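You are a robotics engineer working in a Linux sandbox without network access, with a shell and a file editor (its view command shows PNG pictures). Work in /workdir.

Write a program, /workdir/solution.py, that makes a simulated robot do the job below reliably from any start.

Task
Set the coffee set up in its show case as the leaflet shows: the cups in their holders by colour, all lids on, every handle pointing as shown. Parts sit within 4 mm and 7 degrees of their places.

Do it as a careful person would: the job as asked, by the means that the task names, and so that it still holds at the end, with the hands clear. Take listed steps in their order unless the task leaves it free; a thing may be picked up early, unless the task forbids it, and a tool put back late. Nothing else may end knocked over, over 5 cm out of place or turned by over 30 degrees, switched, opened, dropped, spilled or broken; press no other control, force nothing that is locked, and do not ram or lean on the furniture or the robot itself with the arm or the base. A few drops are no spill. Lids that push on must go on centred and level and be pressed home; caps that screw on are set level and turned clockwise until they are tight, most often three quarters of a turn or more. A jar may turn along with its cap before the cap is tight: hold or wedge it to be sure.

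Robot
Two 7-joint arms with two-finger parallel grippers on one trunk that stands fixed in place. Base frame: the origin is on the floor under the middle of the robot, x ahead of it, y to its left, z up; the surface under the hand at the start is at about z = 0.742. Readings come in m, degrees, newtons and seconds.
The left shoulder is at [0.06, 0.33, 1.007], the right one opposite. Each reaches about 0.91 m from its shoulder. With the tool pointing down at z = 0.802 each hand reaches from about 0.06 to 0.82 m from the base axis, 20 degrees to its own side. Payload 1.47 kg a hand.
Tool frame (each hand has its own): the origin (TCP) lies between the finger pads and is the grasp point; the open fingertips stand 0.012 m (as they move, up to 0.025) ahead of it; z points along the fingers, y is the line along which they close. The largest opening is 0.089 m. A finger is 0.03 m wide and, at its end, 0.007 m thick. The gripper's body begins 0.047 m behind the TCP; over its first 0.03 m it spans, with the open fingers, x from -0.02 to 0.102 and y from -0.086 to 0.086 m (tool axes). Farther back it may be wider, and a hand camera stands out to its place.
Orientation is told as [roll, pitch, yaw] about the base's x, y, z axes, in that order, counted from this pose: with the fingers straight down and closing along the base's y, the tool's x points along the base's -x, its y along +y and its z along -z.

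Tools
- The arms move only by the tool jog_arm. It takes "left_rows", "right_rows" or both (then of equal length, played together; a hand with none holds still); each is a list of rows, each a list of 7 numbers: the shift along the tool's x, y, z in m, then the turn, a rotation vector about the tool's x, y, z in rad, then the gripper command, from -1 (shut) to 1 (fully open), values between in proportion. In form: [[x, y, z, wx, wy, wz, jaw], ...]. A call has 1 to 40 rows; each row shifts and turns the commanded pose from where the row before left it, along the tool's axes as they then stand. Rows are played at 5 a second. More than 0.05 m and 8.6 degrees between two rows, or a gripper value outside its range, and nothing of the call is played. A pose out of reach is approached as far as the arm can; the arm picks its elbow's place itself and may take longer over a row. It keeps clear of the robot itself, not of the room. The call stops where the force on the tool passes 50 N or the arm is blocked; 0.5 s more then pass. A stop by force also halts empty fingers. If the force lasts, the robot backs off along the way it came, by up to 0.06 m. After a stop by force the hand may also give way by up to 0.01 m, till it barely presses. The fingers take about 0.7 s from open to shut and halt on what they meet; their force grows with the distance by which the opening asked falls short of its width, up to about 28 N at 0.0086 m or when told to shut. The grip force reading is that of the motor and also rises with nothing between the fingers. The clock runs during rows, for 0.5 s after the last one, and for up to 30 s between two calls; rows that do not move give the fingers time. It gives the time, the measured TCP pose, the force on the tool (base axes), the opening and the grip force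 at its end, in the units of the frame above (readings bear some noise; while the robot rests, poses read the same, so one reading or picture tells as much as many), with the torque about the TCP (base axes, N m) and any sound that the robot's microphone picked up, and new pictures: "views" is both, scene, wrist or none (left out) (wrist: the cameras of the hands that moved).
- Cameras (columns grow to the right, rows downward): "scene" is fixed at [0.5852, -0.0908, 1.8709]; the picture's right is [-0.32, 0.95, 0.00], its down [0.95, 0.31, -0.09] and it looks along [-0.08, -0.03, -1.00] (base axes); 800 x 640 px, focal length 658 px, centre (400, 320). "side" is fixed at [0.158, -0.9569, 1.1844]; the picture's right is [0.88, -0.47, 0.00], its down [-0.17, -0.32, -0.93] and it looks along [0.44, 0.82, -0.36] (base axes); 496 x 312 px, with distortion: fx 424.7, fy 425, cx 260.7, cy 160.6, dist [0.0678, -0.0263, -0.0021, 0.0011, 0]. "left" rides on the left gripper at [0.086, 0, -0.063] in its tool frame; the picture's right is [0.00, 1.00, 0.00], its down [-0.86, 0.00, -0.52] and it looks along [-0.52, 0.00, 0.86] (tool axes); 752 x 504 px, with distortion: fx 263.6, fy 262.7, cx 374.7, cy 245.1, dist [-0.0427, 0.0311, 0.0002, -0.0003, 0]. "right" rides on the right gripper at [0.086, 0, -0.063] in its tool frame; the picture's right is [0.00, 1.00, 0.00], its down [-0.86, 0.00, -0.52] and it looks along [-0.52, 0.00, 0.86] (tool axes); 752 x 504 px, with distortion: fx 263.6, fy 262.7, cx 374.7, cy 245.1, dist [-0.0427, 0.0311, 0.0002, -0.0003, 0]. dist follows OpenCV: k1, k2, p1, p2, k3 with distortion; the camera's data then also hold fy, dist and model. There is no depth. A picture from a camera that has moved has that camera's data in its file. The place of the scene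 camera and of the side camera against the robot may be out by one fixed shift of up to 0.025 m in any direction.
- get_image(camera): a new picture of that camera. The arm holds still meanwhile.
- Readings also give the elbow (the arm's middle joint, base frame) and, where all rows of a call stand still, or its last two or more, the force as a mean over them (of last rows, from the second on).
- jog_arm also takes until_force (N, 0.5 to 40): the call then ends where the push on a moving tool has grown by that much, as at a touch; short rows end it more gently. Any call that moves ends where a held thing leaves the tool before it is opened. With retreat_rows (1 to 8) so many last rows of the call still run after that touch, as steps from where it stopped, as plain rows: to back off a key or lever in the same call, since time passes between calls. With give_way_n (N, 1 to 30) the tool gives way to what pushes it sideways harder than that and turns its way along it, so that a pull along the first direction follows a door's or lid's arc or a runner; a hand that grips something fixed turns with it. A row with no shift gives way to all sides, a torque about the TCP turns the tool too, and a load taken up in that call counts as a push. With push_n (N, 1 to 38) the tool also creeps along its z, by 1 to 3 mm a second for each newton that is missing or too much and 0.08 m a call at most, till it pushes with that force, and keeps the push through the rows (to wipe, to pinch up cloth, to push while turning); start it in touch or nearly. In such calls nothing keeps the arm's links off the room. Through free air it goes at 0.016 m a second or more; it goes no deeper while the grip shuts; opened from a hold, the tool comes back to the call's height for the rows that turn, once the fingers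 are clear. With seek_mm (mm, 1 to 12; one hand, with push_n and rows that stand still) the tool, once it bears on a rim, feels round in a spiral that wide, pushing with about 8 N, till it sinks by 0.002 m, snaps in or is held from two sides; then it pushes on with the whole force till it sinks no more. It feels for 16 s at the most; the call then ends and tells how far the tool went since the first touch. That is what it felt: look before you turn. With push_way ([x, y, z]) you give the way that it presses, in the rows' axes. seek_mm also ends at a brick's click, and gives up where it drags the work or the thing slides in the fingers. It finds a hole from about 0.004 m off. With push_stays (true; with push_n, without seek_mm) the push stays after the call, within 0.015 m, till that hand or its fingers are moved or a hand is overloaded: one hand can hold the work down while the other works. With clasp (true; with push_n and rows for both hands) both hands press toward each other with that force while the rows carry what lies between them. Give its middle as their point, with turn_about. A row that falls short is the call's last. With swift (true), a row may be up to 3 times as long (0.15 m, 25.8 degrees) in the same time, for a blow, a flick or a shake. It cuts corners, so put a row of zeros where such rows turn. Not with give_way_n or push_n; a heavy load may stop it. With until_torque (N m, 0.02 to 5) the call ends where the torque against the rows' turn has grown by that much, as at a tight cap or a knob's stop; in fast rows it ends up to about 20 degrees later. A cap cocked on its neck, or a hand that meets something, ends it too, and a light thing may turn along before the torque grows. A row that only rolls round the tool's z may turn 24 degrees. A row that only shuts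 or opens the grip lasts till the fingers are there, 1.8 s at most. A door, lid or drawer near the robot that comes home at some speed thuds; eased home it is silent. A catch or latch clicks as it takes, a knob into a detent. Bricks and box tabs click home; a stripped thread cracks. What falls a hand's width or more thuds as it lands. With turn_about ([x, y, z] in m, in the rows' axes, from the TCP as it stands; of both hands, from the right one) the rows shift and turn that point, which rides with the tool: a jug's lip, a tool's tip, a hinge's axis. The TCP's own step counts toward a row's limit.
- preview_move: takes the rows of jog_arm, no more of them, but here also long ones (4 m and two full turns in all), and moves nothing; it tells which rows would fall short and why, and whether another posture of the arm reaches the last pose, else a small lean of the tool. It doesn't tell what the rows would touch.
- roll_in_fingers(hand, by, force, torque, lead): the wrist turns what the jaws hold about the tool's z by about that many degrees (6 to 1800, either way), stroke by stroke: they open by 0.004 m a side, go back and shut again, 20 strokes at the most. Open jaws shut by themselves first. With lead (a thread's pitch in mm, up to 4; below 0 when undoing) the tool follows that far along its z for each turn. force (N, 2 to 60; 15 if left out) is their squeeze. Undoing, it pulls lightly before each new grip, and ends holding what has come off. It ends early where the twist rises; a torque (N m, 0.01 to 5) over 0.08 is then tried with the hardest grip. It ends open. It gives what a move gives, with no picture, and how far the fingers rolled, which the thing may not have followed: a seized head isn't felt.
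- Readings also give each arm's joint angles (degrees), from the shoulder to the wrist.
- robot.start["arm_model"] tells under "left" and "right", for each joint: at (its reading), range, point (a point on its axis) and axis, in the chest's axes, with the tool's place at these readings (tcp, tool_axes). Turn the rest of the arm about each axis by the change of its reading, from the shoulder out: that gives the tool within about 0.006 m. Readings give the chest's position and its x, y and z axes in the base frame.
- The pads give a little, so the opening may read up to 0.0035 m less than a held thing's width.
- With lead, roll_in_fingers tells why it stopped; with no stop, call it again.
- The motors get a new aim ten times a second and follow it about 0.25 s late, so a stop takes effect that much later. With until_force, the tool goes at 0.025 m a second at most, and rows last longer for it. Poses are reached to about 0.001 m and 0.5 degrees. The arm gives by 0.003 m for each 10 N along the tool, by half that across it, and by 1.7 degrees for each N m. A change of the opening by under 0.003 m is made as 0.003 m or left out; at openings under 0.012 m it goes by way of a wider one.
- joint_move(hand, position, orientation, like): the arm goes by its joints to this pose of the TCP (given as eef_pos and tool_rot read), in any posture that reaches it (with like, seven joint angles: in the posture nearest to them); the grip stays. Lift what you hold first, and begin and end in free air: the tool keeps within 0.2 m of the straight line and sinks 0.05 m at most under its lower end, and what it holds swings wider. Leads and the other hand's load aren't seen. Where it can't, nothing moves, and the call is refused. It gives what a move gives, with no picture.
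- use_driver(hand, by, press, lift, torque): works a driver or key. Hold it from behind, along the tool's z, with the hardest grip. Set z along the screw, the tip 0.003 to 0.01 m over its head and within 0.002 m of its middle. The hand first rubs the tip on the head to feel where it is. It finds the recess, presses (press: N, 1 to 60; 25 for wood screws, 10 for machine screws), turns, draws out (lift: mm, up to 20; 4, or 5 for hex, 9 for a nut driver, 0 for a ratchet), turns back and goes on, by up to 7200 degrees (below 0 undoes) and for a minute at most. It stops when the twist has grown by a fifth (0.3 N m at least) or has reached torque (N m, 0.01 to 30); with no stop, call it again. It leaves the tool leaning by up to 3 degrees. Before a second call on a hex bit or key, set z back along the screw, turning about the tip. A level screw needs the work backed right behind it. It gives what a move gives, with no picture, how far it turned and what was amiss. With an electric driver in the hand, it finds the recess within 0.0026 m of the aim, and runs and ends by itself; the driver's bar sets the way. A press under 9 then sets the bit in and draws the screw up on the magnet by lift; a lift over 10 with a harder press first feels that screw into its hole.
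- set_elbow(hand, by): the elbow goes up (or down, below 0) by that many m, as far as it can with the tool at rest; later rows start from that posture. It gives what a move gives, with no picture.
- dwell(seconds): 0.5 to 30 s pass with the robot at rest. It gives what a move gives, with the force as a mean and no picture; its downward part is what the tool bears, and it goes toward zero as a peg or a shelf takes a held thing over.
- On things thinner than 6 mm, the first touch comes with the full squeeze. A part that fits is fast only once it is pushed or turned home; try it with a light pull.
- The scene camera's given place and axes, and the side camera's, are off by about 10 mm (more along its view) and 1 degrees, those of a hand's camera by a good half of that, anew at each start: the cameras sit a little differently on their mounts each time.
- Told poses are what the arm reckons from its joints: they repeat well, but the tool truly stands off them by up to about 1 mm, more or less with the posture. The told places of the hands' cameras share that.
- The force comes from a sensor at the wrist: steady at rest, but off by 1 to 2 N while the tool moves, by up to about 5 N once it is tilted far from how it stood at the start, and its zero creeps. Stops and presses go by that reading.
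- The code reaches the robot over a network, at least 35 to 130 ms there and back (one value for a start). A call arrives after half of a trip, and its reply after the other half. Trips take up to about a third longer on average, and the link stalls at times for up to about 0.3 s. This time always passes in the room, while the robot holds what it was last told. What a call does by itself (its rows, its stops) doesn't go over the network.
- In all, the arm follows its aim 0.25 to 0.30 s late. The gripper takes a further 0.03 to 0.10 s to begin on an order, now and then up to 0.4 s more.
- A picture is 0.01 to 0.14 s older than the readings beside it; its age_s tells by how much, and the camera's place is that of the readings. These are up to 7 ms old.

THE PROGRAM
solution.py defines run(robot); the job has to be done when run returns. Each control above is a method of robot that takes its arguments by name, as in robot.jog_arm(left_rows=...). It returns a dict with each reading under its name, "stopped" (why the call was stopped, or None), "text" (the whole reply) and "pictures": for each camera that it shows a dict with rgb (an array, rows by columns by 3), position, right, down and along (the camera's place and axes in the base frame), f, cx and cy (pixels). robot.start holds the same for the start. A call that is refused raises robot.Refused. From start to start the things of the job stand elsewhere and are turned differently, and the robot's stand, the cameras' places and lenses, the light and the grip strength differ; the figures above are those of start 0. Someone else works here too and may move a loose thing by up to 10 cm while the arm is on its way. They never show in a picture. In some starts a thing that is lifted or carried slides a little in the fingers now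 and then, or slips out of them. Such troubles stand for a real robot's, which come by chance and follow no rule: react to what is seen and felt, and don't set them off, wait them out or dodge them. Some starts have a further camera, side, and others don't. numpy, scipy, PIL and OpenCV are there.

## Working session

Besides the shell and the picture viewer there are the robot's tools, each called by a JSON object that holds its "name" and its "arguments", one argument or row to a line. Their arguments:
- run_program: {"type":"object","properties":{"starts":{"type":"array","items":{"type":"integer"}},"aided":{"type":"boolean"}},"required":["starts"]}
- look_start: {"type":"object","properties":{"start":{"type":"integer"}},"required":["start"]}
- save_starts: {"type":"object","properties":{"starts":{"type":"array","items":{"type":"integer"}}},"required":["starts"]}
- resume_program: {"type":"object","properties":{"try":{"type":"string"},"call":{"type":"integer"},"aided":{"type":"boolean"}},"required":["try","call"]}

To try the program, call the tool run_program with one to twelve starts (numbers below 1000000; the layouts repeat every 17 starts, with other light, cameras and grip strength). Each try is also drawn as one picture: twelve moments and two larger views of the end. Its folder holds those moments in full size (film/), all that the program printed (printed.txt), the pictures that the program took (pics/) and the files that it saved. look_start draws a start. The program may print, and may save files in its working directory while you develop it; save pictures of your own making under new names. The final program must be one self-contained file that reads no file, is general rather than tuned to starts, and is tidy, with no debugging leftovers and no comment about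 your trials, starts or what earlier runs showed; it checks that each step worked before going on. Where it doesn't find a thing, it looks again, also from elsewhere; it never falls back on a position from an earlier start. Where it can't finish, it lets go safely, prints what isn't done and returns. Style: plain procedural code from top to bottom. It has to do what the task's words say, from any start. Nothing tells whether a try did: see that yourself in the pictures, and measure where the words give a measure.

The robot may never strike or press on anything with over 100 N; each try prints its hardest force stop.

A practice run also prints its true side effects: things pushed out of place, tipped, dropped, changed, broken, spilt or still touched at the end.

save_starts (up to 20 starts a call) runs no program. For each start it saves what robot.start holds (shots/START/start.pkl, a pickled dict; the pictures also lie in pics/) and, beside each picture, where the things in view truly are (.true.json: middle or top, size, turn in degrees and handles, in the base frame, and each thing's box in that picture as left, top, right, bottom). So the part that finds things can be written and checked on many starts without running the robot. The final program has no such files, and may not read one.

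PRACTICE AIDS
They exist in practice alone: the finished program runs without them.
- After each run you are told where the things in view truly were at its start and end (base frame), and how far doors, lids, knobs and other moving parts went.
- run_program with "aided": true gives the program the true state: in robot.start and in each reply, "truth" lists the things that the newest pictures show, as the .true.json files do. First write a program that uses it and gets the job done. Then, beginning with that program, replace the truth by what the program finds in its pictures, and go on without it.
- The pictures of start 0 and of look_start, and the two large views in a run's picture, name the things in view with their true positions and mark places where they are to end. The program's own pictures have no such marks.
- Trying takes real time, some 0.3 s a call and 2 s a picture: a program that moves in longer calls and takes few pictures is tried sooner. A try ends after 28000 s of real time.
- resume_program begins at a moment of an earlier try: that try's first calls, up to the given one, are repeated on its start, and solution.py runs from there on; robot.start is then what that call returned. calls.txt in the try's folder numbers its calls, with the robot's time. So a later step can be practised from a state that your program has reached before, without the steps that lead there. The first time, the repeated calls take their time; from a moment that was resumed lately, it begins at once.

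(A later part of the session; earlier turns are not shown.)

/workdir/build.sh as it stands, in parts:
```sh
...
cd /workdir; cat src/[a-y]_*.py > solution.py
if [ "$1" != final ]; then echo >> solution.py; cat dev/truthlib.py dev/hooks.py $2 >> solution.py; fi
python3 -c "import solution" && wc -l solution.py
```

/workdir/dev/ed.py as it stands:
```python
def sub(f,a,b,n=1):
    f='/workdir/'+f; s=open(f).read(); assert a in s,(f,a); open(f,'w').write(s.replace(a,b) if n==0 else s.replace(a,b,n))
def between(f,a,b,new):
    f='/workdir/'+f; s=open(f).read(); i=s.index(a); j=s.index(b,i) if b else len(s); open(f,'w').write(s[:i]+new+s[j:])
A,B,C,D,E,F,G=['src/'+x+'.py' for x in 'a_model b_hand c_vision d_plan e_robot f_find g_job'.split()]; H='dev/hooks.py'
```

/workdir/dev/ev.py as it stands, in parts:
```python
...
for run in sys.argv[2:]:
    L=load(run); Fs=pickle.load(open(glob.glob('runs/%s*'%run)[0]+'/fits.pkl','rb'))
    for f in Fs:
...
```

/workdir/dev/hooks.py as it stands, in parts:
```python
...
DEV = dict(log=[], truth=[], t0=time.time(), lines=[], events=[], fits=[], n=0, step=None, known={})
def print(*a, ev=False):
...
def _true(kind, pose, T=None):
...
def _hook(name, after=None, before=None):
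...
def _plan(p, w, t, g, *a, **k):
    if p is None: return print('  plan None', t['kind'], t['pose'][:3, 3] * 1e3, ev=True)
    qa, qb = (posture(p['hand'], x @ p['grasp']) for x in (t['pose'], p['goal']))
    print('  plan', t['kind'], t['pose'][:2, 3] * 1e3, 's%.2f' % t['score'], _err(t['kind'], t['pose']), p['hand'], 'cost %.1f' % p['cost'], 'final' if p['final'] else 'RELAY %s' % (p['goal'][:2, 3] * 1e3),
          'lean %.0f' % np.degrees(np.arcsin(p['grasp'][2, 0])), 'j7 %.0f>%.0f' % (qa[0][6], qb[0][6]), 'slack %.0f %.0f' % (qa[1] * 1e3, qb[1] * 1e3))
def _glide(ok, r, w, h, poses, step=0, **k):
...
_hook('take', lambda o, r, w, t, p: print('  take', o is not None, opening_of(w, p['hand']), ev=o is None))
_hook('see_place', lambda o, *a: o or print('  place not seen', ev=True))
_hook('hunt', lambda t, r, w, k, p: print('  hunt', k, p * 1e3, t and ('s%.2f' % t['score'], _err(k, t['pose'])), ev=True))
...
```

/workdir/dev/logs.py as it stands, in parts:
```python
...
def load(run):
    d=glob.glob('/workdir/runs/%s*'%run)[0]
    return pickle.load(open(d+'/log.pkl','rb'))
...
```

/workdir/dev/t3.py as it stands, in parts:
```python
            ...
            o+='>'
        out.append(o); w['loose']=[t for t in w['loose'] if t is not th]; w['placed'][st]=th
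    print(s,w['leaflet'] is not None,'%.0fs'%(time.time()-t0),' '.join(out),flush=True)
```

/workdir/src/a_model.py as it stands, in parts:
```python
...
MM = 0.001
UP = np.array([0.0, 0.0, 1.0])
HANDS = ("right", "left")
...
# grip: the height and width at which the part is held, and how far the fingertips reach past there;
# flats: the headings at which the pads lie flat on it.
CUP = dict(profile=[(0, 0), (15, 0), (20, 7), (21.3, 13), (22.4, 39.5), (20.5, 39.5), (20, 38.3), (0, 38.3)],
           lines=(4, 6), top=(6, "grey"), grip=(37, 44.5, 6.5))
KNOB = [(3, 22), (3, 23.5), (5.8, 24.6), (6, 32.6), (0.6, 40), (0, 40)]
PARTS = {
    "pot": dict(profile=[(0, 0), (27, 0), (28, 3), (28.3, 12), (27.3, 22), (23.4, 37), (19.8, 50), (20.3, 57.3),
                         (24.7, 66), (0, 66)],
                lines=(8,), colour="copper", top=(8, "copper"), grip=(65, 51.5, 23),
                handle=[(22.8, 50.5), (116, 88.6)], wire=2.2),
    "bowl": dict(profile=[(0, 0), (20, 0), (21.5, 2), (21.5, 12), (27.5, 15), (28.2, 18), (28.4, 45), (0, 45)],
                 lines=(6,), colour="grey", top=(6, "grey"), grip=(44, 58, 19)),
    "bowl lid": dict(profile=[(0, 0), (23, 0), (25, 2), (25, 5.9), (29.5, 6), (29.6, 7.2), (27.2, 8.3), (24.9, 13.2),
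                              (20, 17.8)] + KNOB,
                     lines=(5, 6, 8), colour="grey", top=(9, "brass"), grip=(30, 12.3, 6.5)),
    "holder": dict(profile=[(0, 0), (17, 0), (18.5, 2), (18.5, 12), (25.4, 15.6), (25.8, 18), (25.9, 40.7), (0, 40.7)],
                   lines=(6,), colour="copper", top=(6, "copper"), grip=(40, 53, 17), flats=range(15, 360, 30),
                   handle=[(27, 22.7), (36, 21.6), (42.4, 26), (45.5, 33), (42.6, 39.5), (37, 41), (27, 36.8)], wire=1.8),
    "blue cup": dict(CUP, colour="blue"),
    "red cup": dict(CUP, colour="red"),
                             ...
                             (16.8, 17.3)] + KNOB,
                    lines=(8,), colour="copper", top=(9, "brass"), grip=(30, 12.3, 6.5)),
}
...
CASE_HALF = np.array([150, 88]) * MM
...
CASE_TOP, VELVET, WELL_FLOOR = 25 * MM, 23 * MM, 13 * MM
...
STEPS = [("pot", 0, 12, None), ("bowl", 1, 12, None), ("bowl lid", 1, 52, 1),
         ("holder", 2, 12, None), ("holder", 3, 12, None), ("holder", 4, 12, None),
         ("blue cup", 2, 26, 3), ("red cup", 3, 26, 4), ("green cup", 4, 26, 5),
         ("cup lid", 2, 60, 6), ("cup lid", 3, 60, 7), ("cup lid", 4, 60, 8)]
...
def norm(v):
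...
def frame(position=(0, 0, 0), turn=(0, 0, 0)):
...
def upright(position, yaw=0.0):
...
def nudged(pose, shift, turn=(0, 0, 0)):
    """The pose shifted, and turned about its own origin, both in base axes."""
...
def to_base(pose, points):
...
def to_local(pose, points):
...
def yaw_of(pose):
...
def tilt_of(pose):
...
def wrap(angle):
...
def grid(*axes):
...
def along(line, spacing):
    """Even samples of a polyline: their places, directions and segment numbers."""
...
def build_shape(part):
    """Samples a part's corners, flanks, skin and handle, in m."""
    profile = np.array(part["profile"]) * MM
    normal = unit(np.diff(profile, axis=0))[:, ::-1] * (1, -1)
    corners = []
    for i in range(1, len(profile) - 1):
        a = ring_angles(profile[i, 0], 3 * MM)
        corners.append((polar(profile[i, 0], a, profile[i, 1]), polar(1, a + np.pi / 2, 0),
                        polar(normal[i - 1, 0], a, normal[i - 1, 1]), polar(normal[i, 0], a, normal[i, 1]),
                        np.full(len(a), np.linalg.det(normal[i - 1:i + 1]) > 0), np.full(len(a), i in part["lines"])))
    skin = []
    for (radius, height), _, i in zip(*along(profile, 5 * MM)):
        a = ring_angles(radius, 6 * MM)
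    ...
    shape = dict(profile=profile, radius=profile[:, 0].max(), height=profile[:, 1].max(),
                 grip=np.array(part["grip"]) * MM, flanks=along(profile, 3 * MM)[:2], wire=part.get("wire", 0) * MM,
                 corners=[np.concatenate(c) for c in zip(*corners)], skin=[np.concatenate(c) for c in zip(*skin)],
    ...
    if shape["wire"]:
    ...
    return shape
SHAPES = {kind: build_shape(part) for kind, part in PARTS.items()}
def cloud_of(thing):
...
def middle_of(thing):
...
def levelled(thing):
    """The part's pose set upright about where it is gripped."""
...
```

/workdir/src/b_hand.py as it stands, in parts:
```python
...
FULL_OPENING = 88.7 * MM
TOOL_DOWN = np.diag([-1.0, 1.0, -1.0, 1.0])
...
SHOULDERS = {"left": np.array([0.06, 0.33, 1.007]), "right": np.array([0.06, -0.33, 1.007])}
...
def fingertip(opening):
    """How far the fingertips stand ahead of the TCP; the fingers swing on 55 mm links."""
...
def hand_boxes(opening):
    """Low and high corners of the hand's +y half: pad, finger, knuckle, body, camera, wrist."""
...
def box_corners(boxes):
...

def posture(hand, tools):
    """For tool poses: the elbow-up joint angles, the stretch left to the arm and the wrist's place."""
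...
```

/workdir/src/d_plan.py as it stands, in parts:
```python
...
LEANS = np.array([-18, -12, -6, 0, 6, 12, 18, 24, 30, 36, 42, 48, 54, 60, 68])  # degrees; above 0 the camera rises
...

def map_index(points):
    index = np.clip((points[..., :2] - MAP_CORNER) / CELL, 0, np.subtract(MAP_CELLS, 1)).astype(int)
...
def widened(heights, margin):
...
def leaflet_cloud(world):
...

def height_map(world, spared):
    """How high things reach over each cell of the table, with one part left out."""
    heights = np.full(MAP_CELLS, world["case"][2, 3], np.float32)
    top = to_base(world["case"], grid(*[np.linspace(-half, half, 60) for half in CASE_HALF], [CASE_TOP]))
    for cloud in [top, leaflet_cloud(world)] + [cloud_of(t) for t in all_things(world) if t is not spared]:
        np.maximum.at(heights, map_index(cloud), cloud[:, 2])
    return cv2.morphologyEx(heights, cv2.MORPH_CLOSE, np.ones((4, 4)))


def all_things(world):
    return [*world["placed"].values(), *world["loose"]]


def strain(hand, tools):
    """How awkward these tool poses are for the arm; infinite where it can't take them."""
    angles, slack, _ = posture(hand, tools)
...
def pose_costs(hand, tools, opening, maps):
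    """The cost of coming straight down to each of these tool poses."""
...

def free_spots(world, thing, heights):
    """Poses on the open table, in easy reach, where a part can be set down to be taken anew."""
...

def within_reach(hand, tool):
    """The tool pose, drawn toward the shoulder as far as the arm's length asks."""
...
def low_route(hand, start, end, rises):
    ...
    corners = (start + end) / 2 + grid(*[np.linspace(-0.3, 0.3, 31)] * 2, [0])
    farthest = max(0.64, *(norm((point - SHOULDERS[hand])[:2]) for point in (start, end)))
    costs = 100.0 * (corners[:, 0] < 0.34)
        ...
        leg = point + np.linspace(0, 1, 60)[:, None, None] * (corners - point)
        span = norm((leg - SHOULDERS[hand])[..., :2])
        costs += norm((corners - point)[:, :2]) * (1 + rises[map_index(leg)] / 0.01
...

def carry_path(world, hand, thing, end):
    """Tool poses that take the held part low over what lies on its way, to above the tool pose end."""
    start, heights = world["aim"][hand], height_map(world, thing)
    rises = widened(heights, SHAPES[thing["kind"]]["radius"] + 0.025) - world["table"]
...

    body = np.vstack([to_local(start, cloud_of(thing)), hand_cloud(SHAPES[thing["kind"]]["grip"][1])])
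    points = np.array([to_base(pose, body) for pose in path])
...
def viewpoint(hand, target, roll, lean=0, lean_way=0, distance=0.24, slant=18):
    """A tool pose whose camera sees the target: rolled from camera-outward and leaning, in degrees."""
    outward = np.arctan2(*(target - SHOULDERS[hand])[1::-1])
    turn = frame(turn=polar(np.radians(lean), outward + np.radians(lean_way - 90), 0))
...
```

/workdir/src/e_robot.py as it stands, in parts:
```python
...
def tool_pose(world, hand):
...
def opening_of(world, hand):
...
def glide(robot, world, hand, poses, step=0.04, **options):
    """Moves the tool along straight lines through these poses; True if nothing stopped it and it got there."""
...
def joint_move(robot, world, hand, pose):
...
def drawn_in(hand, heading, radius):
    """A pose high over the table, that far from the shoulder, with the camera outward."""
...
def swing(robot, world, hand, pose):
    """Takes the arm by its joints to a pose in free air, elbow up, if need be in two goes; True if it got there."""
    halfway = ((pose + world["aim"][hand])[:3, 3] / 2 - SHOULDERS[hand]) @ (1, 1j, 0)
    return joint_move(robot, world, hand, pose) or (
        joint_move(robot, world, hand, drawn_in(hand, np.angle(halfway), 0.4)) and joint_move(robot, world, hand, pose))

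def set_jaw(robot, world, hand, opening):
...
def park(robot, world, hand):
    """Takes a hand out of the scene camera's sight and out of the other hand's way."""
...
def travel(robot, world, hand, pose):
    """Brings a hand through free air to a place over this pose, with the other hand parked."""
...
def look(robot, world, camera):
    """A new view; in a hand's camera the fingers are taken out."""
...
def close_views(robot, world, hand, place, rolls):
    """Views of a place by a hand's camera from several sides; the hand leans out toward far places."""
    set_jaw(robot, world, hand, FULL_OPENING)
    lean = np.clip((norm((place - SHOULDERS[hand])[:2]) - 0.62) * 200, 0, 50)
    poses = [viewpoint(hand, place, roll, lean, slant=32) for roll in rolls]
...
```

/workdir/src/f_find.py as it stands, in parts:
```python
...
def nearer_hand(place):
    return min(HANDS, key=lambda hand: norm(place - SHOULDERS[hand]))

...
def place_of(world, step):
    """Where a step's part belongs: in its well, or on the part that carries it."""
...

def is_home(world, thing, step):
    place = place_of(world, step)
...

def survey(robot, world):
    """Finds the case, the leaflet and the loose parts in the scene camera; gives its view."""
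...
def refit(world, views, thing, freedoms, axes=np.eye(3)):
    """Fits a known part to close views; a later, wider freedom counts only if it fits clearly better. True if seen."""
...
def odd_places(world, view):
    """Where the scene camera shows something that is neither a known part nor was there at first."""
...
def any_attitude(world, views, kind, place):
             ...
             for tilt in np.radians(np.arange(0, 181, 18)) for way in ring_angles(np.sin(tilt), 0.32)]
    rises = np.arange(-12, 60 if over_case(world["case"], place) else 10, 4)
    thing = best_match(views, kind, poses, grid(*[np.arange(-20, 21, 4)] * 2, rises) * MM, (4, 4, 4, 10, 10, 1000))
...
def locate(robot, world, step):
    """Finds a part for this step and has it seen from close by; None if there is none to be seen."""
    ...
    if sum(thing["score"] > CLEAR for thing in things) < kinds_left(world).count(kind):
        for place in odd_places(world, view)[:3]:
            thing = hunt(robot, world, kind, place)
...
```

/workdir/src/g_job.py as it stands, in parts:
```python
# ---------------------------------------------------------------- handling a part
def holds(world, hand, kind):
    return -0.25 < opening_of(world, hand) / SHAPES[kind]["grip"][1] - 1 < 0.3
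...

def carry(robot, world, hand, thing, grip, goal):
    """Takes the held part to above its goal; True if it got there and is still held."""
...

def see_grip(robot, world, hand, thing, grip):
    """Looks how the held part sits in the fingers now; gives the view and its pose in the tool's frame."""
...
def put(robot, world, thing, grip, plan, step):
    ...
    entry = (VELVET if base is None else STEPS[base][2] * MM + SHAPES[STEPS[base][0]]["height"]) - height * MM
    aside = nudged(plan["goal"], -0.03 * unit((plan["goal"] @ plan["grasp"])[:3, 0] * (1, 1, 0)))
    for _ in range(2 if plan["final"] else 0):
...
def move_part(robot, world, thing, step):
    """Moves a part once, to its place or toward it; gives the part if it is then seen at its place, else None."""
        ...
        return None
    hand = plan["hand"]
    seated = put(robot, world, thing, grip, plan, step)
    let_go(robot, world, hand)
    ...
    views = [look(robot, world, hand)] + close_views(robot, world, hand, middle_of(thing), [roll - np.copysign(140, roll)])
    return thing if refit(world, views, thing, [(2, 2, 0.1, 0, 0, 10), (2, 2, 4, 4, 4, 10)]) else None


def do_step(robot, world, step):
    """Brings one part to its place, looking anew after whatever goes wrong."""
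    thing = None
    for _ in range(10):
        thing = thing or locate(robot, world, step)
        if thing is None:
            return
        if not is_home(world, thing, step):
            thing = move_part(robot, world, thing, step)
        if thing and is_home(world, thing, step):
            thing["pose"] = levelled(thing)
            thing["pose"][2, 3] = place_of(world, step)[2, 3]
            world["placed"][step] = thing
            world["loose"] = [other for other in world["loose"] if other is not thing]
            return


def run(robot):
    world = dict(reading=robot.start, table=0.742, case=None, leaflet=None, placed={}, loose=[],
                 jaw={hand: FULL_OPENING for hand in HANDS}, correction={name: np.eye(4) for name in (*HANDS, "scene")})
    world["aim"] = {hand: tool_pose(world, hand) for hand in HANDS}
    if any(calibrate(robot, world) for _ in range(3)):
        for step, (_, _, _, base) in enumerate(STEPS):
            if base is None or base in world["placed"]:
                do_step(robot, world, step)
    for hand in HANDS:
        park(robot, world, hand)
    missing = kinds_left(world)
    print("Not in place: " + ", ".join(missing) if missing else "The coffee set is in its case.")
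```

View /workdir/v/a.png

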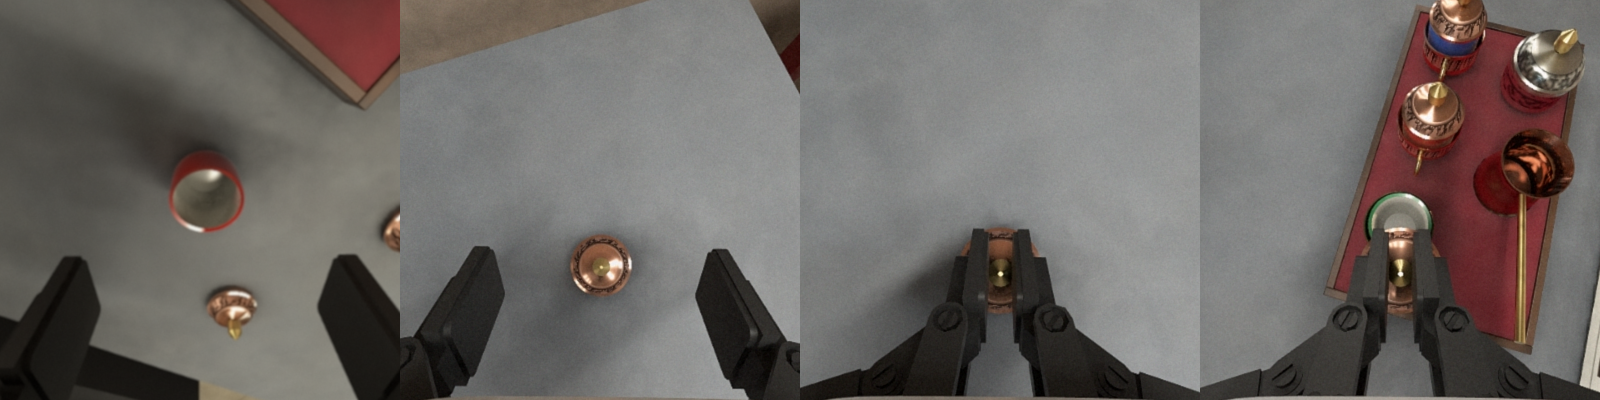

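```bash
cd /workdir && sed -i "s#glob.glob('/workdir/runs/%s\*'%run)\[0\]#sorted(glob.glob('/workdir/runs/%s*'%run))[0]#" dev/logs.py && sed -i "s#glob.glob('runs/%s\*'%run)\[0\]#sorted(glob.glob('runs/%s*'%run))[0]#" dev/ev.py dev/ev2.py && python3 - <<'EOF'
exec(open('dev/ed.py').read())
sub(A,'# flats: the headings at which the pads lie flat on it.','# belly: the height and width at which it is held when it has fallen over; flats: the headings at\n# which the pads lie flat on it.')
sub(A,'grip=(37, 44.5, 6.5))','grip=(37, 44.5, 6.5), belly=(26, 44))')
sub(A,'grip=(65, 51.5, 23),','grip=(65, 51.5, 23), belly=(16, 56.5),')
sub(A,'colour="grey", top=(6, "grey"), grip=(44, 58, 19))','colour="grey", top=(6, "grey"), grip=(44, 58, 19), belly=(31, 58))')
sub(A,'colour="grey", top=(9, "brass"), grip=(30, 12.3, 6.5))','colour="grey", top=(9, "brass"), grip=(30, 12.3, 6.5), belly=(7, 59))')
sub(A,'colour="copper", top=(9, "brass"), grip=(30, 12.3, 6.5))','colour="copper", top=(9, "brass"), grip=(30, 12.3, 6.5), belly=(7, 48))')
sub(A,'grip=(40, 53, 17), flats=range(15, 360, 30),','grip=(40, 53, 17), belly=(29, 53),')
sub(A,'(27, 36.8)], wire=1.8),','(27, 36.8)],\n                   wire=1.8, flats=range(15, 360, 30)),')
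between(D,'LEANS = ','def map_index','''LEANS = np.array([-28, -18, -12, -6, 0, 6, 12, 18, 24, 30, 36, 42, 48, 54, 60, 68])  # degrees; above 0 the camera rises
HEADINGS = np.arange(0, 360, 15)
CELL, MAP_CORNER, MAP_CELLS = 2 * MM, np.array([-0.1, -1.1]), (700, 1000)
MARGINS = (2, 4, 8, 14)  # mm of room beside the hand, from what it must have to what it likes
PENALTIES = (np.inf, 2.5, 1.0, 0.3)
SPREAD = 13 * MM  # how much wider than the part the fingers are as they come and go
CARRY_GAP = 25 * MM  # how high a part is carried over what lies under it
LEAN_COSTS = (LEANS / 24) ** 2 + abs(LEANS) / 40


def hand_cloud(opening):
    """Points all over the hand, in the tool's frame."""
    clouds = []
    for (low, high), spacing in zip(hand_boxes(opening), np.array([4, 5, 8, 10, 7, 14]) * MM):
        points = grid(*[np.linspace(a, b, int((b - a) / spacing) + 2) for a, b in zip(low, high)])
        clouds.append(points[((points == low) | (points == high)).any(1)])
    return np.vstack(clouds + [cloud * (1, -1, 1) for cloud in clouds])


def pinch(point, heading, lean, width, depth, aside):
    """The tool pose that has a point between its pads, that deep behind their tips and aside from their middle."""
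    pad = np.array([-aside, 0, fingertip(width) - depth])
    return upright(point, heading) @ frame(turn=(0, np.radians(lean), 0)) @ TOOL_DOWN @ frame(-pad)


def fouls(shape, grasps, width):
    """Which tool poses, in the part's frame, run into its body or come near its handle."""
    def strikes(points, opening, room):
        local = (points - grasps[..., None, :3, 3]) @ grasps[..., :3, :3]
        local[..., 1] = abs(local[..., 1])
        return np.any([((local > low - room) & (local < high + room)).all(-1).any(-1)
                       for low, high in hand_boxes(opening)], 0)

    return (strikes(shape["corners"][0], width, -1.5 * MM) | strikes(shape["handle"][0], width, 4.5 * MM)
            | strikes(shape["handle"][0], width + SPREAD, 4.5 * MM))


def build_grasps(shape, flats):
    """The tool's poses in a standing part's frame, by lean and heading, and their costs."""
    height, width, depth = shape["grip"]
    corner = 8 * MM if depth < 10 * MM else 0  # a leaning hand takes a shallow grip with its pads' lower corners
    grasps = np.array([[pinch(height * UP, heading, lean, width, depth * (1 - abs(lean) / 260),
                              corner * np.clip(lean / 28, -1, 1)) for heading in np.radians(HEADINGS)] for lean in LEANS])
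    return grasps, np.where(fouls(shape, grasps, width), np.inf, LEAN_COSTS[:, None] + 2 * ~np.isin(HEADINGS, flats))


GRASPS = {kind: build_grasps(SHAPES[kind], part.get("flats", HEADINGS)) for kind, part in PARTS.items()}


''')
between(D,'def height_map','def all_things','''def height_map(world, spared):
    """How high things reach over each cell of the table, but for one part and those that stand in it."""
    heights = np.full(MAP_CELLS, world["case"][2, 3], np.float32)
    clouds = [to_base(world["case"], grid(*[np.linspace(-half, half, 60) for half in CASE_HALF], [CASE_TOP])),
              leaflet_cloud(world)]
    for thing in all_things(world):
        off = (thing["pose"] - spared["pose"])[:3, 3]
        if norm(off[:2]) > 8 * MM or off[2] < 0:
            clouds.append(cloud_of(thing))
    for cloud in clouds:
        np.maximum.at(heights, map_index(cloud), cloud[:, 2])
    return cv2.morphologyEx(heights, cv2.MORPH_CLOSE, np.ones((5, 5)))


''')
between(D,'def free_spots','def within_reach','''def free_spots(world, heights, radius, handle):
    """Spots on the open table before the robot, and the room round a part with this handle at each."""
    room = cv2.distanceTransform((heights < world["table"] + 5 * MM).astype(np.uint8), cv2.DIST_L2, 5) * CELL
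    spots = grid(np.arange(0.36, 0.72, 0.01), world["case"][1, 3] + np.arange(-0.42, 0.42, 0.01), [world["table"]])
    room = np.minimum(room[map_index(spots)] - radius, room[map_index(spots[:, None] + handle)].min(1, initial=1) + 0.015)
    fit_for_use = (room > 0.03) & np.all([reach_to(hand, spots) > 0.36 for hand in HANDS], 0)
    return spots[fit_for_use], room[fit_for_use]


def stopovers(world, thing, heights):
    """Poses in easy reach of one hand, the other, or both, where a part can be set down to be taken anew."""
    shape, poses = SHAPES[thing["kind"]], []
    for yaw in yaw_of(world["case"]) + np.radians(range(0, 360, 60) if shape["wire"] else [0]):
        spots, room = free_spots(world, heights, shape["radius"], to_base(upright((0, 0, 0), yaw), shape["handle"][0]))
        way = norm(spots - thing["pose"][:3, 3]) + norm(spots - world["case"][:3, 3]) - 6 * np.minimum(room, 0.06)
        right, left = (reach_to(hand, spots) < 0.67 for hand in HANDS)
        best = {np.where(handy, way, np.inf).argmin() for handy in (right, left, right & left) if handy.any()}
        poses += [upright(spots[i], yaw) for i in best]
    return poses


def cost_of(plan):
    return plan["cost"]


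def plan_standing(world, thing, goal, maps, favoured):
    """The best way to take a standing part to its goal, or else to a stopover from where it can get there."""
    shape, (grasps, own) = SHAPES[thing["kind"]], GRASPS[thing["kind"]]
    width = shape["grip"][1]

    def options(pose):
        return {hand: (pose_costs(hand, pose @ grasps, width + SPREAD, maps), posture(hand, pose @ grasps)[0][..., 6])
                for hand in HANDS}

    def best_between(starts, ends, end):
        plans = []
        for hand in HANDS:
            (first, first_roll), (last, last_roll) = starts[hand], ends[hand]
            costs = (own + first)[..., None] + last[:, None] + abs(first_roll[..., None] - last_roll[:, None]) / 400
            if shape["wire"]:
                costs = np.where(np.eye(len(HEADINGS)), costs, np.inf)
            i, j, k = np.unravel_index(costs.argmin(), costs.shape)
            plans.append(dict(cost=costs[i, j, k] - (hand == favoured), hand=hand, grasp=grasps[i, j], width=width,
                              goal=end @ upright((0, 0, 0), np.radians(HEADINGS[k] - HEADINGS[j])), final=end is goal))
        return min(plans, key=cost_of)

    here, there = options(thing["pose"]), options(goal)
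    best = best_between(here, there, goal)
    for spot in stopovers(world, thing, maps[0]) if best["cost"] > 4 else []:
        midway = options(spot)
        plan = best_between(here, midway, spot)
        plan["cost"] += best_between(midway, there, goal)["cost"] + 3
        best = min(best, plan, key=cost_of)
    return best


def fallen_grasps(thing, maps):
    """The best way for each hand and lean to grip a fallen part across its belly, or from end to end."""
    shape, pose, best = SHAPES[thing["kind"]], thing["pose"], {}
    ways = [(*shape["belly"], turn) for turn in range(0, 360, 30 if abs(pose[2, 2]) > 0.99 else 180)]
    if abs(pose[2, 2]) < 0.2:
        ways += [(shape["height"] / 2, shape["height"], turn) for turn in (90, 270)]
    for height, width, turn in ways:
        heading = np.arctan2(pose[1, 2], pose[0, 2]) + np.radians(turn)
        choices = grid(LEANS, np.array([9, 3, -3]) * MM, np.array([-8, 0, 8]) * MM)
        tools = np.array([pinch(to_base(pose, height * UP), heading, lean, width, *pad) for lean, *pad in choices])
        grasps = np.linalg.inv(pose) @ tools
        own = np.where(fouls(shape, grasps, width + 3 * MM), np.inf, (9 - choices[:, 1] / MM) / 2 + abs(choices[:, 2]) / 0.02)
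        for hand in HANDS:
            costs = (own + pose_costs(hand, tools, width + SPREAD, maps)).reshape(len(LEANS), -1)
            for lean, row, row_grasps in zip(LEANS, costs, grasps.reshape(len(LEANS), -1, 4, 4)):
                best[hand, turn, lean] = dict(cost=row.min(), hand=hand, grasp=row_grasps[row.argmin()], width=width)
    return [plan for plan in best.values() if np.isfinite(plan["cost"])]


def plan_righting(world, thing, maps):
    """The best way to set a fallen part down on the open table as nearly upright as one grip allows."""
    shape, plans = SHAPES[thing["kind"]], [dict(cost=np.inf)]
    spots, room = free_spots(world, maps[0], shape["radius"], np.zeros((0, 3)))
    roomy = []
    for spot in spots[np.argsort(norm(spots - middle_of(thing)) - 6 * np.minimum(room, 0.1))]:
        if len(roomy) < 12 and all(norm(spot - other) > 0.07 for other in roomy):
            roomy.append(spot)
    ends = {}
    for hand in HANDS if roomy else []:
        tools = np.array([[pinch(spot + 0.02 * UP, heading_to(hand, spot) + np.radians(turn), lean, 0.05, 9 * MM, 0)
                           for spot in roomy for turn in (160, 180, 200)] for lean in LEANS])
        costs = pose_costs(hand, tools, FULL_OPENING, maps) + np.linspace(0, 2, tools.shape[1]) + LEAN_COSTS[:, None] / 4
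        ends[hand] = [(row.min(), row_tools[row.argmin()]) for row, row_tools in zip(costs, tools)]
    for plan in fallen_grasps(thing, maps):
        fingers = box_corners(hand_boxes(plan["width"])).reshape(-1, 3)
        for cost, tool in ends.get(plan["hand"], []):
            goal = tool @ np.linalg.inv(plan["grasp"])
            foot, tips = to_base(goal, shape["cloud"])[:, 2].min(), to_base(tool, fingers)[:, 2].min()
            cost += plan["cost"] + tilt_of(goal) / 8 + 4 * (tilt_of(goal) > 32) + max(foot - tips, 0) / (5 * MM)
            plans.append(dict(plan, cost=cost, final=False, goal=nudged(goal, (world["table"] - min(foot, tips)) * UP)))
    return min(plans, key=cost_of)


def plan_move(world, thing, goal, favoured=None):
    """How to move a part next: the hand, the grasp, its width, the goal and if that is final; None if there is no way."""
    heights = height_map(world, thing)
    maps = [widened(heights, margin * MM) for margin in MARGINS]
    plan = plan_standing(world, thing, goal, maps, favoured) if tilt_of(thing["pose"]) < 50 else dict(cost=np.inf)
    if not np.isfinite(plan["cost"]) and tilt_of(thing["pose"]) > 10:
        plan = plan_righting(world, thing, maps)
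    return plan if np.isfinite(plan["cost"]) else None


''')
sub(A,'grip=np.array(part["grip"]) * MM, flanks=along(profile, 3 * MM)[:2], wire=part.get("wire", 0) * MM,','grip=np.array(part["grip"]) * MM, belly=np.array(part["belly"]) * MM,\n                 flanks=along(profile, 3 * MM)[:2], wire=part.get("wire", 0) * MM,')
sub(B,'def posture(','''def reach_to(hand, places):
    return norm((places - SHOULDERS[hand])[..., :2])


def heading_to(hand, place):
    return np.arctan2(place[1] - SHOULDERS[hand][1], place[0] - SHOULDERS[hand][0])


def posture(''')
sub(D,'*(norm((point - SHOULDERS[hand])[:2]) for point in (start, end)))','reach_to(hand, start), reach_to(hand, end))')
sub(D,'norm((leg - SHOULDERS[hand])[..., :2])','reach_to(hand, leg)')
sub(D,'np.arctan2(*(target - SHOULDERS[hand])[1::-1])','heading_to(hand, target)')
sub(E,'norm((place - SHOULDERS[hand])[:2])','reach_to(hand, place)')
sub(E,'''    halfway = ((pose + world["aim"][hand])[:3, 3] / 2 - SHOULDERS[hand]) @ (1, 1j, 0)
    return joint_move(robot, world, hand, pose) or (
        joint_move(robot, world, hand, drawn_in(hand, np.angle(halfway), 0.4)) and joint_move(robot, world, hand, pose))''','''    halfway = drawn_in(hand, heading_to(hand, (pose + world["aim"][hand])[:3, 3] / 2), 0.4)
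    return joint_move(robot, world, hand, pose) or all(joint_move(robot, world, hand, go) for go in (halfway, pose))''')
sub(F,'norm(place - SHOULDERS[hand])','reach_to(hand, place)')
sub(F,'(-12, 60 if','(-12, 68 if')
between(F,'def is_home','def survey','''def is_seated(world, thing, step):
    off = middle_of(thing) - middle_of(dict(thing, pose=place_of(world, step)))
    return norm(off[:2]) < 3.5 * MM and abs(off[2]) < 2.5 * MM and tilt_of(thing["pose"]) < 4.5


def is_home(world, thing, step):
    turn = wrap(yaw_of(thing["pose"]) - yaw_of(world["case"])) if SHAPES[thing["kind"]]["wire"] else 0
    return is_seated(world, thing, step) and abs(turn) < np.radians(4.5)


''')
sub(F,'for place in odd_places(world, view)[:3]:','goal = np.r_[place_of(world, step)[:2, 3], world["table"] + 0.03]\n        for place in odd_places(world, view)[:3] + [goal]:')
between(G,'def holds','def see_grip','''def holds(world, plan):
    return -0.25 < opening_of(world, plan["hand"]) / plan["width"] - 1 < 0.3


def let_go(robot, world, hand):
    """Opens the fingers a little and draws them up out of the way."""
    set_jaw(robot, world, hand, opening_of(world, hand) + 0.8 * SPREAD)
    glide(robot, world, hand, [within_reach(hand, nudged(world["aim"][hand], up * UP)) for up in (0.025, 0.06)], step=0.015)


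def take(robot, world, thing, plan):
    """Comes down on a part, with a last look, and grips it; gives its pose in the tool's frame, or None."""
    hand, tool = plan["hand"], thing["pose"] @ plan["grasp"]
    if not travel(robot, world, hand, tool):
        return None
    world["jaw"][hand] = FULL_OPENING
    if not (glide(robot, world, hand, [within_reach(hand, nudged(tool, up * UP)) for up in (0.09, 0.06)])
            and refit(world, [look(robot, world, hand)], thing, [(3, 3, 0, 0, 0, 5)])):
        return None
    tool = thing["pose"] @ plan["grasp"]
    set_jaw(robot, world, hand, plan["width"] + SPREAD)
    if glide(robot, world, hand, [nudged(tool, 0.04 * UP)], step=0.012):
        glide(robot, world, hand, [tool], step=0.004, until_force=5)
    if norm((tool_pose(world, hand) - tool)[:3, 3]) > 3 * MM:
        return None
    set_jaw(robot, world, hand, 0)
    if not holds(world, plan):
        let_go(robot, world, hand)
        return None
    view, reached = look(robot, world, hand), tool_pose(world, hand)
    thing["pose"] = nudged(thing["pose"], to_local(tool, reached[:3, 3])[1] * tool[:3, 1])  # the fingers centre it
    refit(world, [view], thing, [(0.5, 0.5, 0.1, 0, 0, 5), (3, 3, 0.1, 0, 0, 5)])
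    return np.linalg.inv(reached) @ thing["pose"]


def carry(robot, world, plan, thing, grip, goal):
    """Takes the held part to above a goal; True if it got there and is still held."""
    thing["pose"] = tool_pose(world, plan["hand"]) @ grip
    path = carry_path(world, plan, thing, goal @ np.linalg.inv(grip))
    return holds(world, plan) and glide(robot, world, plan["hand"], path, step=0.025) and holds(world, plan)


''')
sub(D,'def carry_path(world, hand, thing, end):','def carry_path(world, plan, thing, end):')
sub(D,'    start, heights = world["aim"][hand], height_map(world, thing)','    hand = plan["hand"]\n    start, heights = world["aim"][hand], height_map(world, thing)')
sub(D,'hand_cloud(SHAPES[thing["kind"]]["grip"][1])','hand_cloud(plan["width"])')
sub(G,'carry(robot, world, hand,','carry(robot, world, plan,',0)
sub(G,'''    aside = nudged(''','''    if plan["final"] and is_seated(world, thing, step):
        thing["pose"] = upright(origin[:3, 3], yaw_of(plan["goal"]))
        return glide(robot, world, hand, [thing["pose"] @ np.linalg.inv(grip)])
    aside = nudged(''')
between(G,'def do_step',None,'''def do_step(robot, world, step):
    """Brings one part to its place, looking anew after whatever goes wrong."""
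    thing = world["placed"].pop(step, None)
    for _ in range(ATTEMPTS):
        thing = thing or locate(robot, world, step)
        if thing is None:
            return
        if not is_home(world, thing, step):
            thing = move_part(robot, world, thing, step)
        if thing and is_home(world, thing, step):
            thing["pose"] = levelled(thing)
            thing["pose"][2, 3] = place_of(world, step)[2, 3]
            world["placed"][step] = thing
            world["loose"] = [other for other in world["loose"] if other is not thing]
            return


def review(robot, world):
    """Looks the case over, gives up on parts that have left their seats and tells which steps are still to do."""
    survey(robot, world)
    middle = to_base(world["case"], 0.05 * UP)
    views = close_views(robot, world, nearer_hand(middle), middle, (-110, 0, 110))
    for step, thing in sorted(world["placed"].items(), reverse=True):
        if any(STEPS[other][3] == step for other in world["placed"]):
            refit(world, views, thing, [(0.5, 0.5, 0, 0, 0, 20)])
        elif not (refit(world, views, thing, SEATED_OR_NOT) and is_seated(world, thing, step)):
            del world["placed"][step]
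    return [step for step in range(len(STEPS))
            if step not in world["placed"] or not is_home(world, world["placed"][step], step)]


def run(robot):
    world = dict(reading=robot.start, table=0.742, case=None, leaflet=None, placed={}, loose=[],
                 jaw={hand: FULL_OPENING for hand in HANDS}, correction={name: np.eye(4) for name in (*HANDS, "scene")})
    world["aim"] = {hand: tool_pose(world, hand) for hand in HANDS}
    to_do = range(len(STEPS))
    for _ in range(ROUNDS if any(calibrate(robot, world) for _ in range(ROUNDS)) else 0):
        for step in to_do:
            if STEPS[step][3] in (None, *world["placed"]):
                do_step(robot, world, step)
        to_do = review(robot, world)
        if not to_do:
            break
    for hand in HANDS:
        park(robot, world, hand)
    print("Not in place: " + ", ".join(STEPS[step][0] for step in to_do) if to_do else "The coffee set is in its case.")
''')
sub(G,'[(2, 2, 0.1, 0, 0, 10), (2, 2, 4, 4, 4, 10)]','SEATED_OR_NOT')
sub(G,'def holds(','''ATTEMPTS, ROUNDS = 10, 3
SEATED_OR_NOT = [(2, 2, 0.1, 0, 0, 20), (2, 2, 4, 4, 4, 20)]


def holds(''')
sub(H,"'RELAY %s' % (p['goal'][:2, 3] * 1e3)","'RELAY %s tilt %.0f' % (p['goal'][:2, 3] * 1e3, tilt_of(p['goal']))")
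sub(H,"'lean %.0f' % np.degrees(np.arcsin(p['grasp'][2, 0]))","'lean %.0f>%.0f' % tuple(np.degrees(np.arcsin((x @ p['grasp'])[2, 0])) for x in (t['pose'], p['goal']))")
sub(H,"_hook('see_place'","_hook('review', lambda o, *a: print('REVIEW', o, ev=bool(o)))\n_hook('odd_places', lambda o, *a: print('  odd', np.array(o) * 1e3))\n_hook('see_place'")
sub('dev/truthlib.py',"        out.append(","        if t['tilt']>3: z=t['centre'][2]-t['size'][2]/2\n        out.append(")
EOF
cat > dev/drop.py <<'EOF'

_carry = carry; _dropped = set(); _rng = None
DROP_STEPS = range(12)
def carry(robot, world, plan, thing, grip, goal):
    global _rng
    _rng = _rng or np.random.default_rng(int(abs(robot.start['pictures']['scene']['position'][0]) * 1e4))
    if plan['final'] and DEV['step'] in DROP_STEPS and DEV['step'] not in _dropped:
        _dropped.add(DEV['step']); h = plan['hand']
        thing["pose"] = tool_pose(world, h) @ grip
        path = carry_path(world, plan, thing, goal @ np.linalg.inv(grip))
        near = [i for i, p in enumerate(path) if (abs(to_local(world['case'], (p @ grip)[:3, 3])[:2]) < CASE_HALF + .012).all()]
        i = _rng.choice(near) if near else len(path) - 1
        glide(robot, world, h, path[:i + 1], step=.025); set_jaw(robot, world, h, plan['width'] + .012); world['reading'] = robot.dwell(seconds=1); set_jaw(robot, world, h, 0)
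        t = _true(thing['kind'], path[i] @ grip, robot.get_image(camera=h)['truth'])
        print('DROP', thing['kind'], t and (to_local(world['case'], t['centre']) * 1e3, t['tilt']), ev=True)
        return False
    return _carry(robot, world, plan, thing, grip, goal)
EOF
cat dev/t3.py; time python3 dev/t3.py | cut -c1-200
```

```text
exec(open('/workdir/dev/common.py').read())
for s in (map(int,sys.argv[1:]) if sys.argv[1:] else range(17)):
    d,T=truth(s); T=true_things(T); case=[t for t in T if t['kind']=='case'][0]['pose']; tz=case[2,3]
    v=make_view(d['pictures']['scene'],np.eye(4),tz)
    w=dict(case=case,table=tz,leaflet=find_leaflet(v,case),placed={},loose=[t for t in T if t['kind'] in SHAPES])
    out=[]; t0=time.time()
    for st,(k,*_) in enumerate(STEPS):
        th=[t for t in w['loose'] if t['kind']==k][0]; o=k.replace(' ','')[:5]+':'
        for _ in range(3):
            p=plan_move(w,th,place_of(w,st))
            if p is None: o+='NONE'; th['pose']=place_of(w,st); break
            o+='%s%d(%.1f)'%(p['hand'][0].upper(),round(np.degrees(np.arcsin(p['grasp'][2,0]))),p['cost']); th['pose']=p['goal']
            if p['final']: break
            o+='>'
        out.append(o); w['loose']=[t for t in w['loose'] if t is not th]; w['placed'][st]=th
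    print(s,w['leaflet'] is not None,'%.0fs'%(time.time()-t0),' '.join(out),flush=True)
0 True 4s pot:L0(3.4)>R0(0.1) bowl:R6(0.2) bowll:R6(0.2) holde:R0(0.4) holde:L6(0.4) holde:L18(1.0) bluec:R0(0.0) redcu:R0(0.0) green:R0(0.0) cupli:R0(0.0) cupli:R0(0.0) cupli:R6(0.2)
1 False 4s pot:R30(3.0) bowl:R12(0.9) bowll:R0(0.0) holde:R0(0.4) holde:R6(0.8) holde:L18(4.7)>R0(0.1) bluec:R0(0.0) redcu:R0(0.0) green:R0(0.0) cupli:L12(0.6) cupli:R0(0.0) cupli:R18(2.0)
2 False 3s pot:L-18(2.1) bowl:R0(0.0) bowll:R0(0.0) holde:R0(0.3) holde:L0(0.4) holde:R6(0.7) bluec:R0(0.1) redcu:L0(0.0) green:R0(0.0) cupli:R0(0.0) cupli:R0(0.0) cupli:R0(0.0)
3 True 2s pot:R-12(1.2) bowl:R0(0.0) bowll:R0(0.0) holde:R0(0.3) holde:R0(0.4) holde:R18(2.4) bluec:R0(0.0) redcu:R0(0.0) green:R0(0.0) cupli:R0(0.0) cupli:R0(0.0) cupli:R0(0.0)
4 False 2s pot:R18(1.5) bowl:R0(0.0) bowll:R0(0.0) holde:R0(0.1) holde:R0(0.4) holde:R0(0.4) bluec:R0(0.0) redcu:R0(0.0) green:R0(0.0) cupli:R0(0.0) cupli:R6(0.2) cupli:R12(0.6)
5 True 4s pot:R24(2.8) bowl:R0(0.0) bowll:R0(0.0) holde:R0(0.2) holde:R0(0.4) holde:L24(5.5)>R0(0.2) bluec:R-6(0.6) redcu:R0(0.0) green:R0(0.0) cupli:R0(0.0) cupli:R0(0.0) cupli:R0(0.0)
6 True 3s pot:L30(3.8) bowl:R0(0.0) bowll:R0(0.0) holde:R0(0.1) holde:R6(0.7) holde:L18(5.0)>R0(0.2) bluec:R0(0.0) redcu:R0(0.0) green:R0(0.0) cupli:R-6(0.2) cupli:R0(0.0) cupli:R6(0.5)
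7 True 2s pot:R30(3.7) bowl:R0(0.0) bowll:R0(0.0) holde:R0(0.2) holde:R0(0.4) holde:R6(0.9) bluec:R0(0.0) redcu:R0(0.0) green:R0(0.0) cupli:R0(0.0) cupli:R0(0.0) cupli:R0(0.0)
8 True 4s pot:R0(0.4) bowl:L6(0.2) bowll:R12(0.6) holde:L0(0.7) holde:L0(0.4) holde:L18(5.0)>R0(0.2) bluec:R24(2.0) redcu:R0(0.0) green:R0(0.0) cupli:R0(0.0) cupli:R0(0.0) cupli:R0(0.0)
9 True 4s pot:R0(0.4) bowl:R0(0.0) bowll:R0(0.0) holde:R0(0.2) holde:R0(0.3) holde:L12(3.7)>R0(0.1) bluec:R6(0.2) redcu:R0(0.0) green:R0(0.0) cupli:R0(0.0) cupli:R0(0.0) cupli:R42(5.7)
10 True 2s pot:L24(3.3) bowl:L12(0.6) bowll:R18(1.6) holde:L0(0.1) holde:L-6(0.9) holde:L18(1.5) bluec:R18(1.1) redcu:R0(0.0) green:R0(0.0) cupli:R6(0.2) cupli:R0(0.0) cupli:R30(2.9)
11 True 2s pot:R30(3.4) bowl:R0(0.0) bowll:R0(0.0) holde:R0(0.2) holde:R0(0.0) holde:R18(2.0) bluec:R6(0.2) redcu:R0(0.0) green:R0(0.0) cupli:R0(0.0) cupli:R0(0.0) cupli:R0(0.0)
12 True 2s pot:R24(3.6) bowl:R6(0.2) bowll:R6(0.2) holde:L0(0.2) holde:R0(0.7) holde:R24(3.1) bluec:R0(0.0) redcu:R0(0.0) green:R0(0.0) cupli:R0(0.0) cupli:R0(0.0) cupli:R12(0.6)
13 True 5s pot:L0(3.1)>R0(0.1) bowl:R18(1.5) bowll:R6(0.2) holde:R0(0.2) holde:R0(0.3) holde:L30(6.2)>R0(0.2) bluec:R0(0.0) redcu:R0(0.0) green:R0(0.0) cupli:R0(0.0) cupli:R0(0.0) cupli:R6(0.2)
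14 True 2s pot:R18(1.9) bowl:R12(0.6) bowll:R12(0.6) holde:L0(0.6) holde:L0(0.4) holde:L18(1.9) bluec:R30(3.0) redcu:R0(0.0) green:R0(0.0) cupli:R0(0.0) cupli:R0(0.0) cupli:R0(0.0)
15 True 5s pot:L6(3.3)>R0(0.1) bowl:R6(0.2) bowll:R0(0.0) holde:R0(0.2) holde:R0(0.2) holde:R24(6.3)>R0(0.1) bluec:R0(0.0) redcu:R0(0.0) green:R0(0.0) cupli:R0(0.0) cupli:R0(0.0) cupli:R18(1.2)
16 True 3s pot:L0(3.1)>R0(0.1) bowl:R6(0.2) bowll:R0(0.0) holde:R0(0.3) holde:R6(0.8) holde:R18(1.7) bluec:R0(0.0) redcu:R0(0.0) green:R0(0.0) cupli:R0(0.0) cupli:R0(0.0) cupli:R18(1.2)
real	0m54.627s
user	0m51.870s
sys	0m2.093s
```

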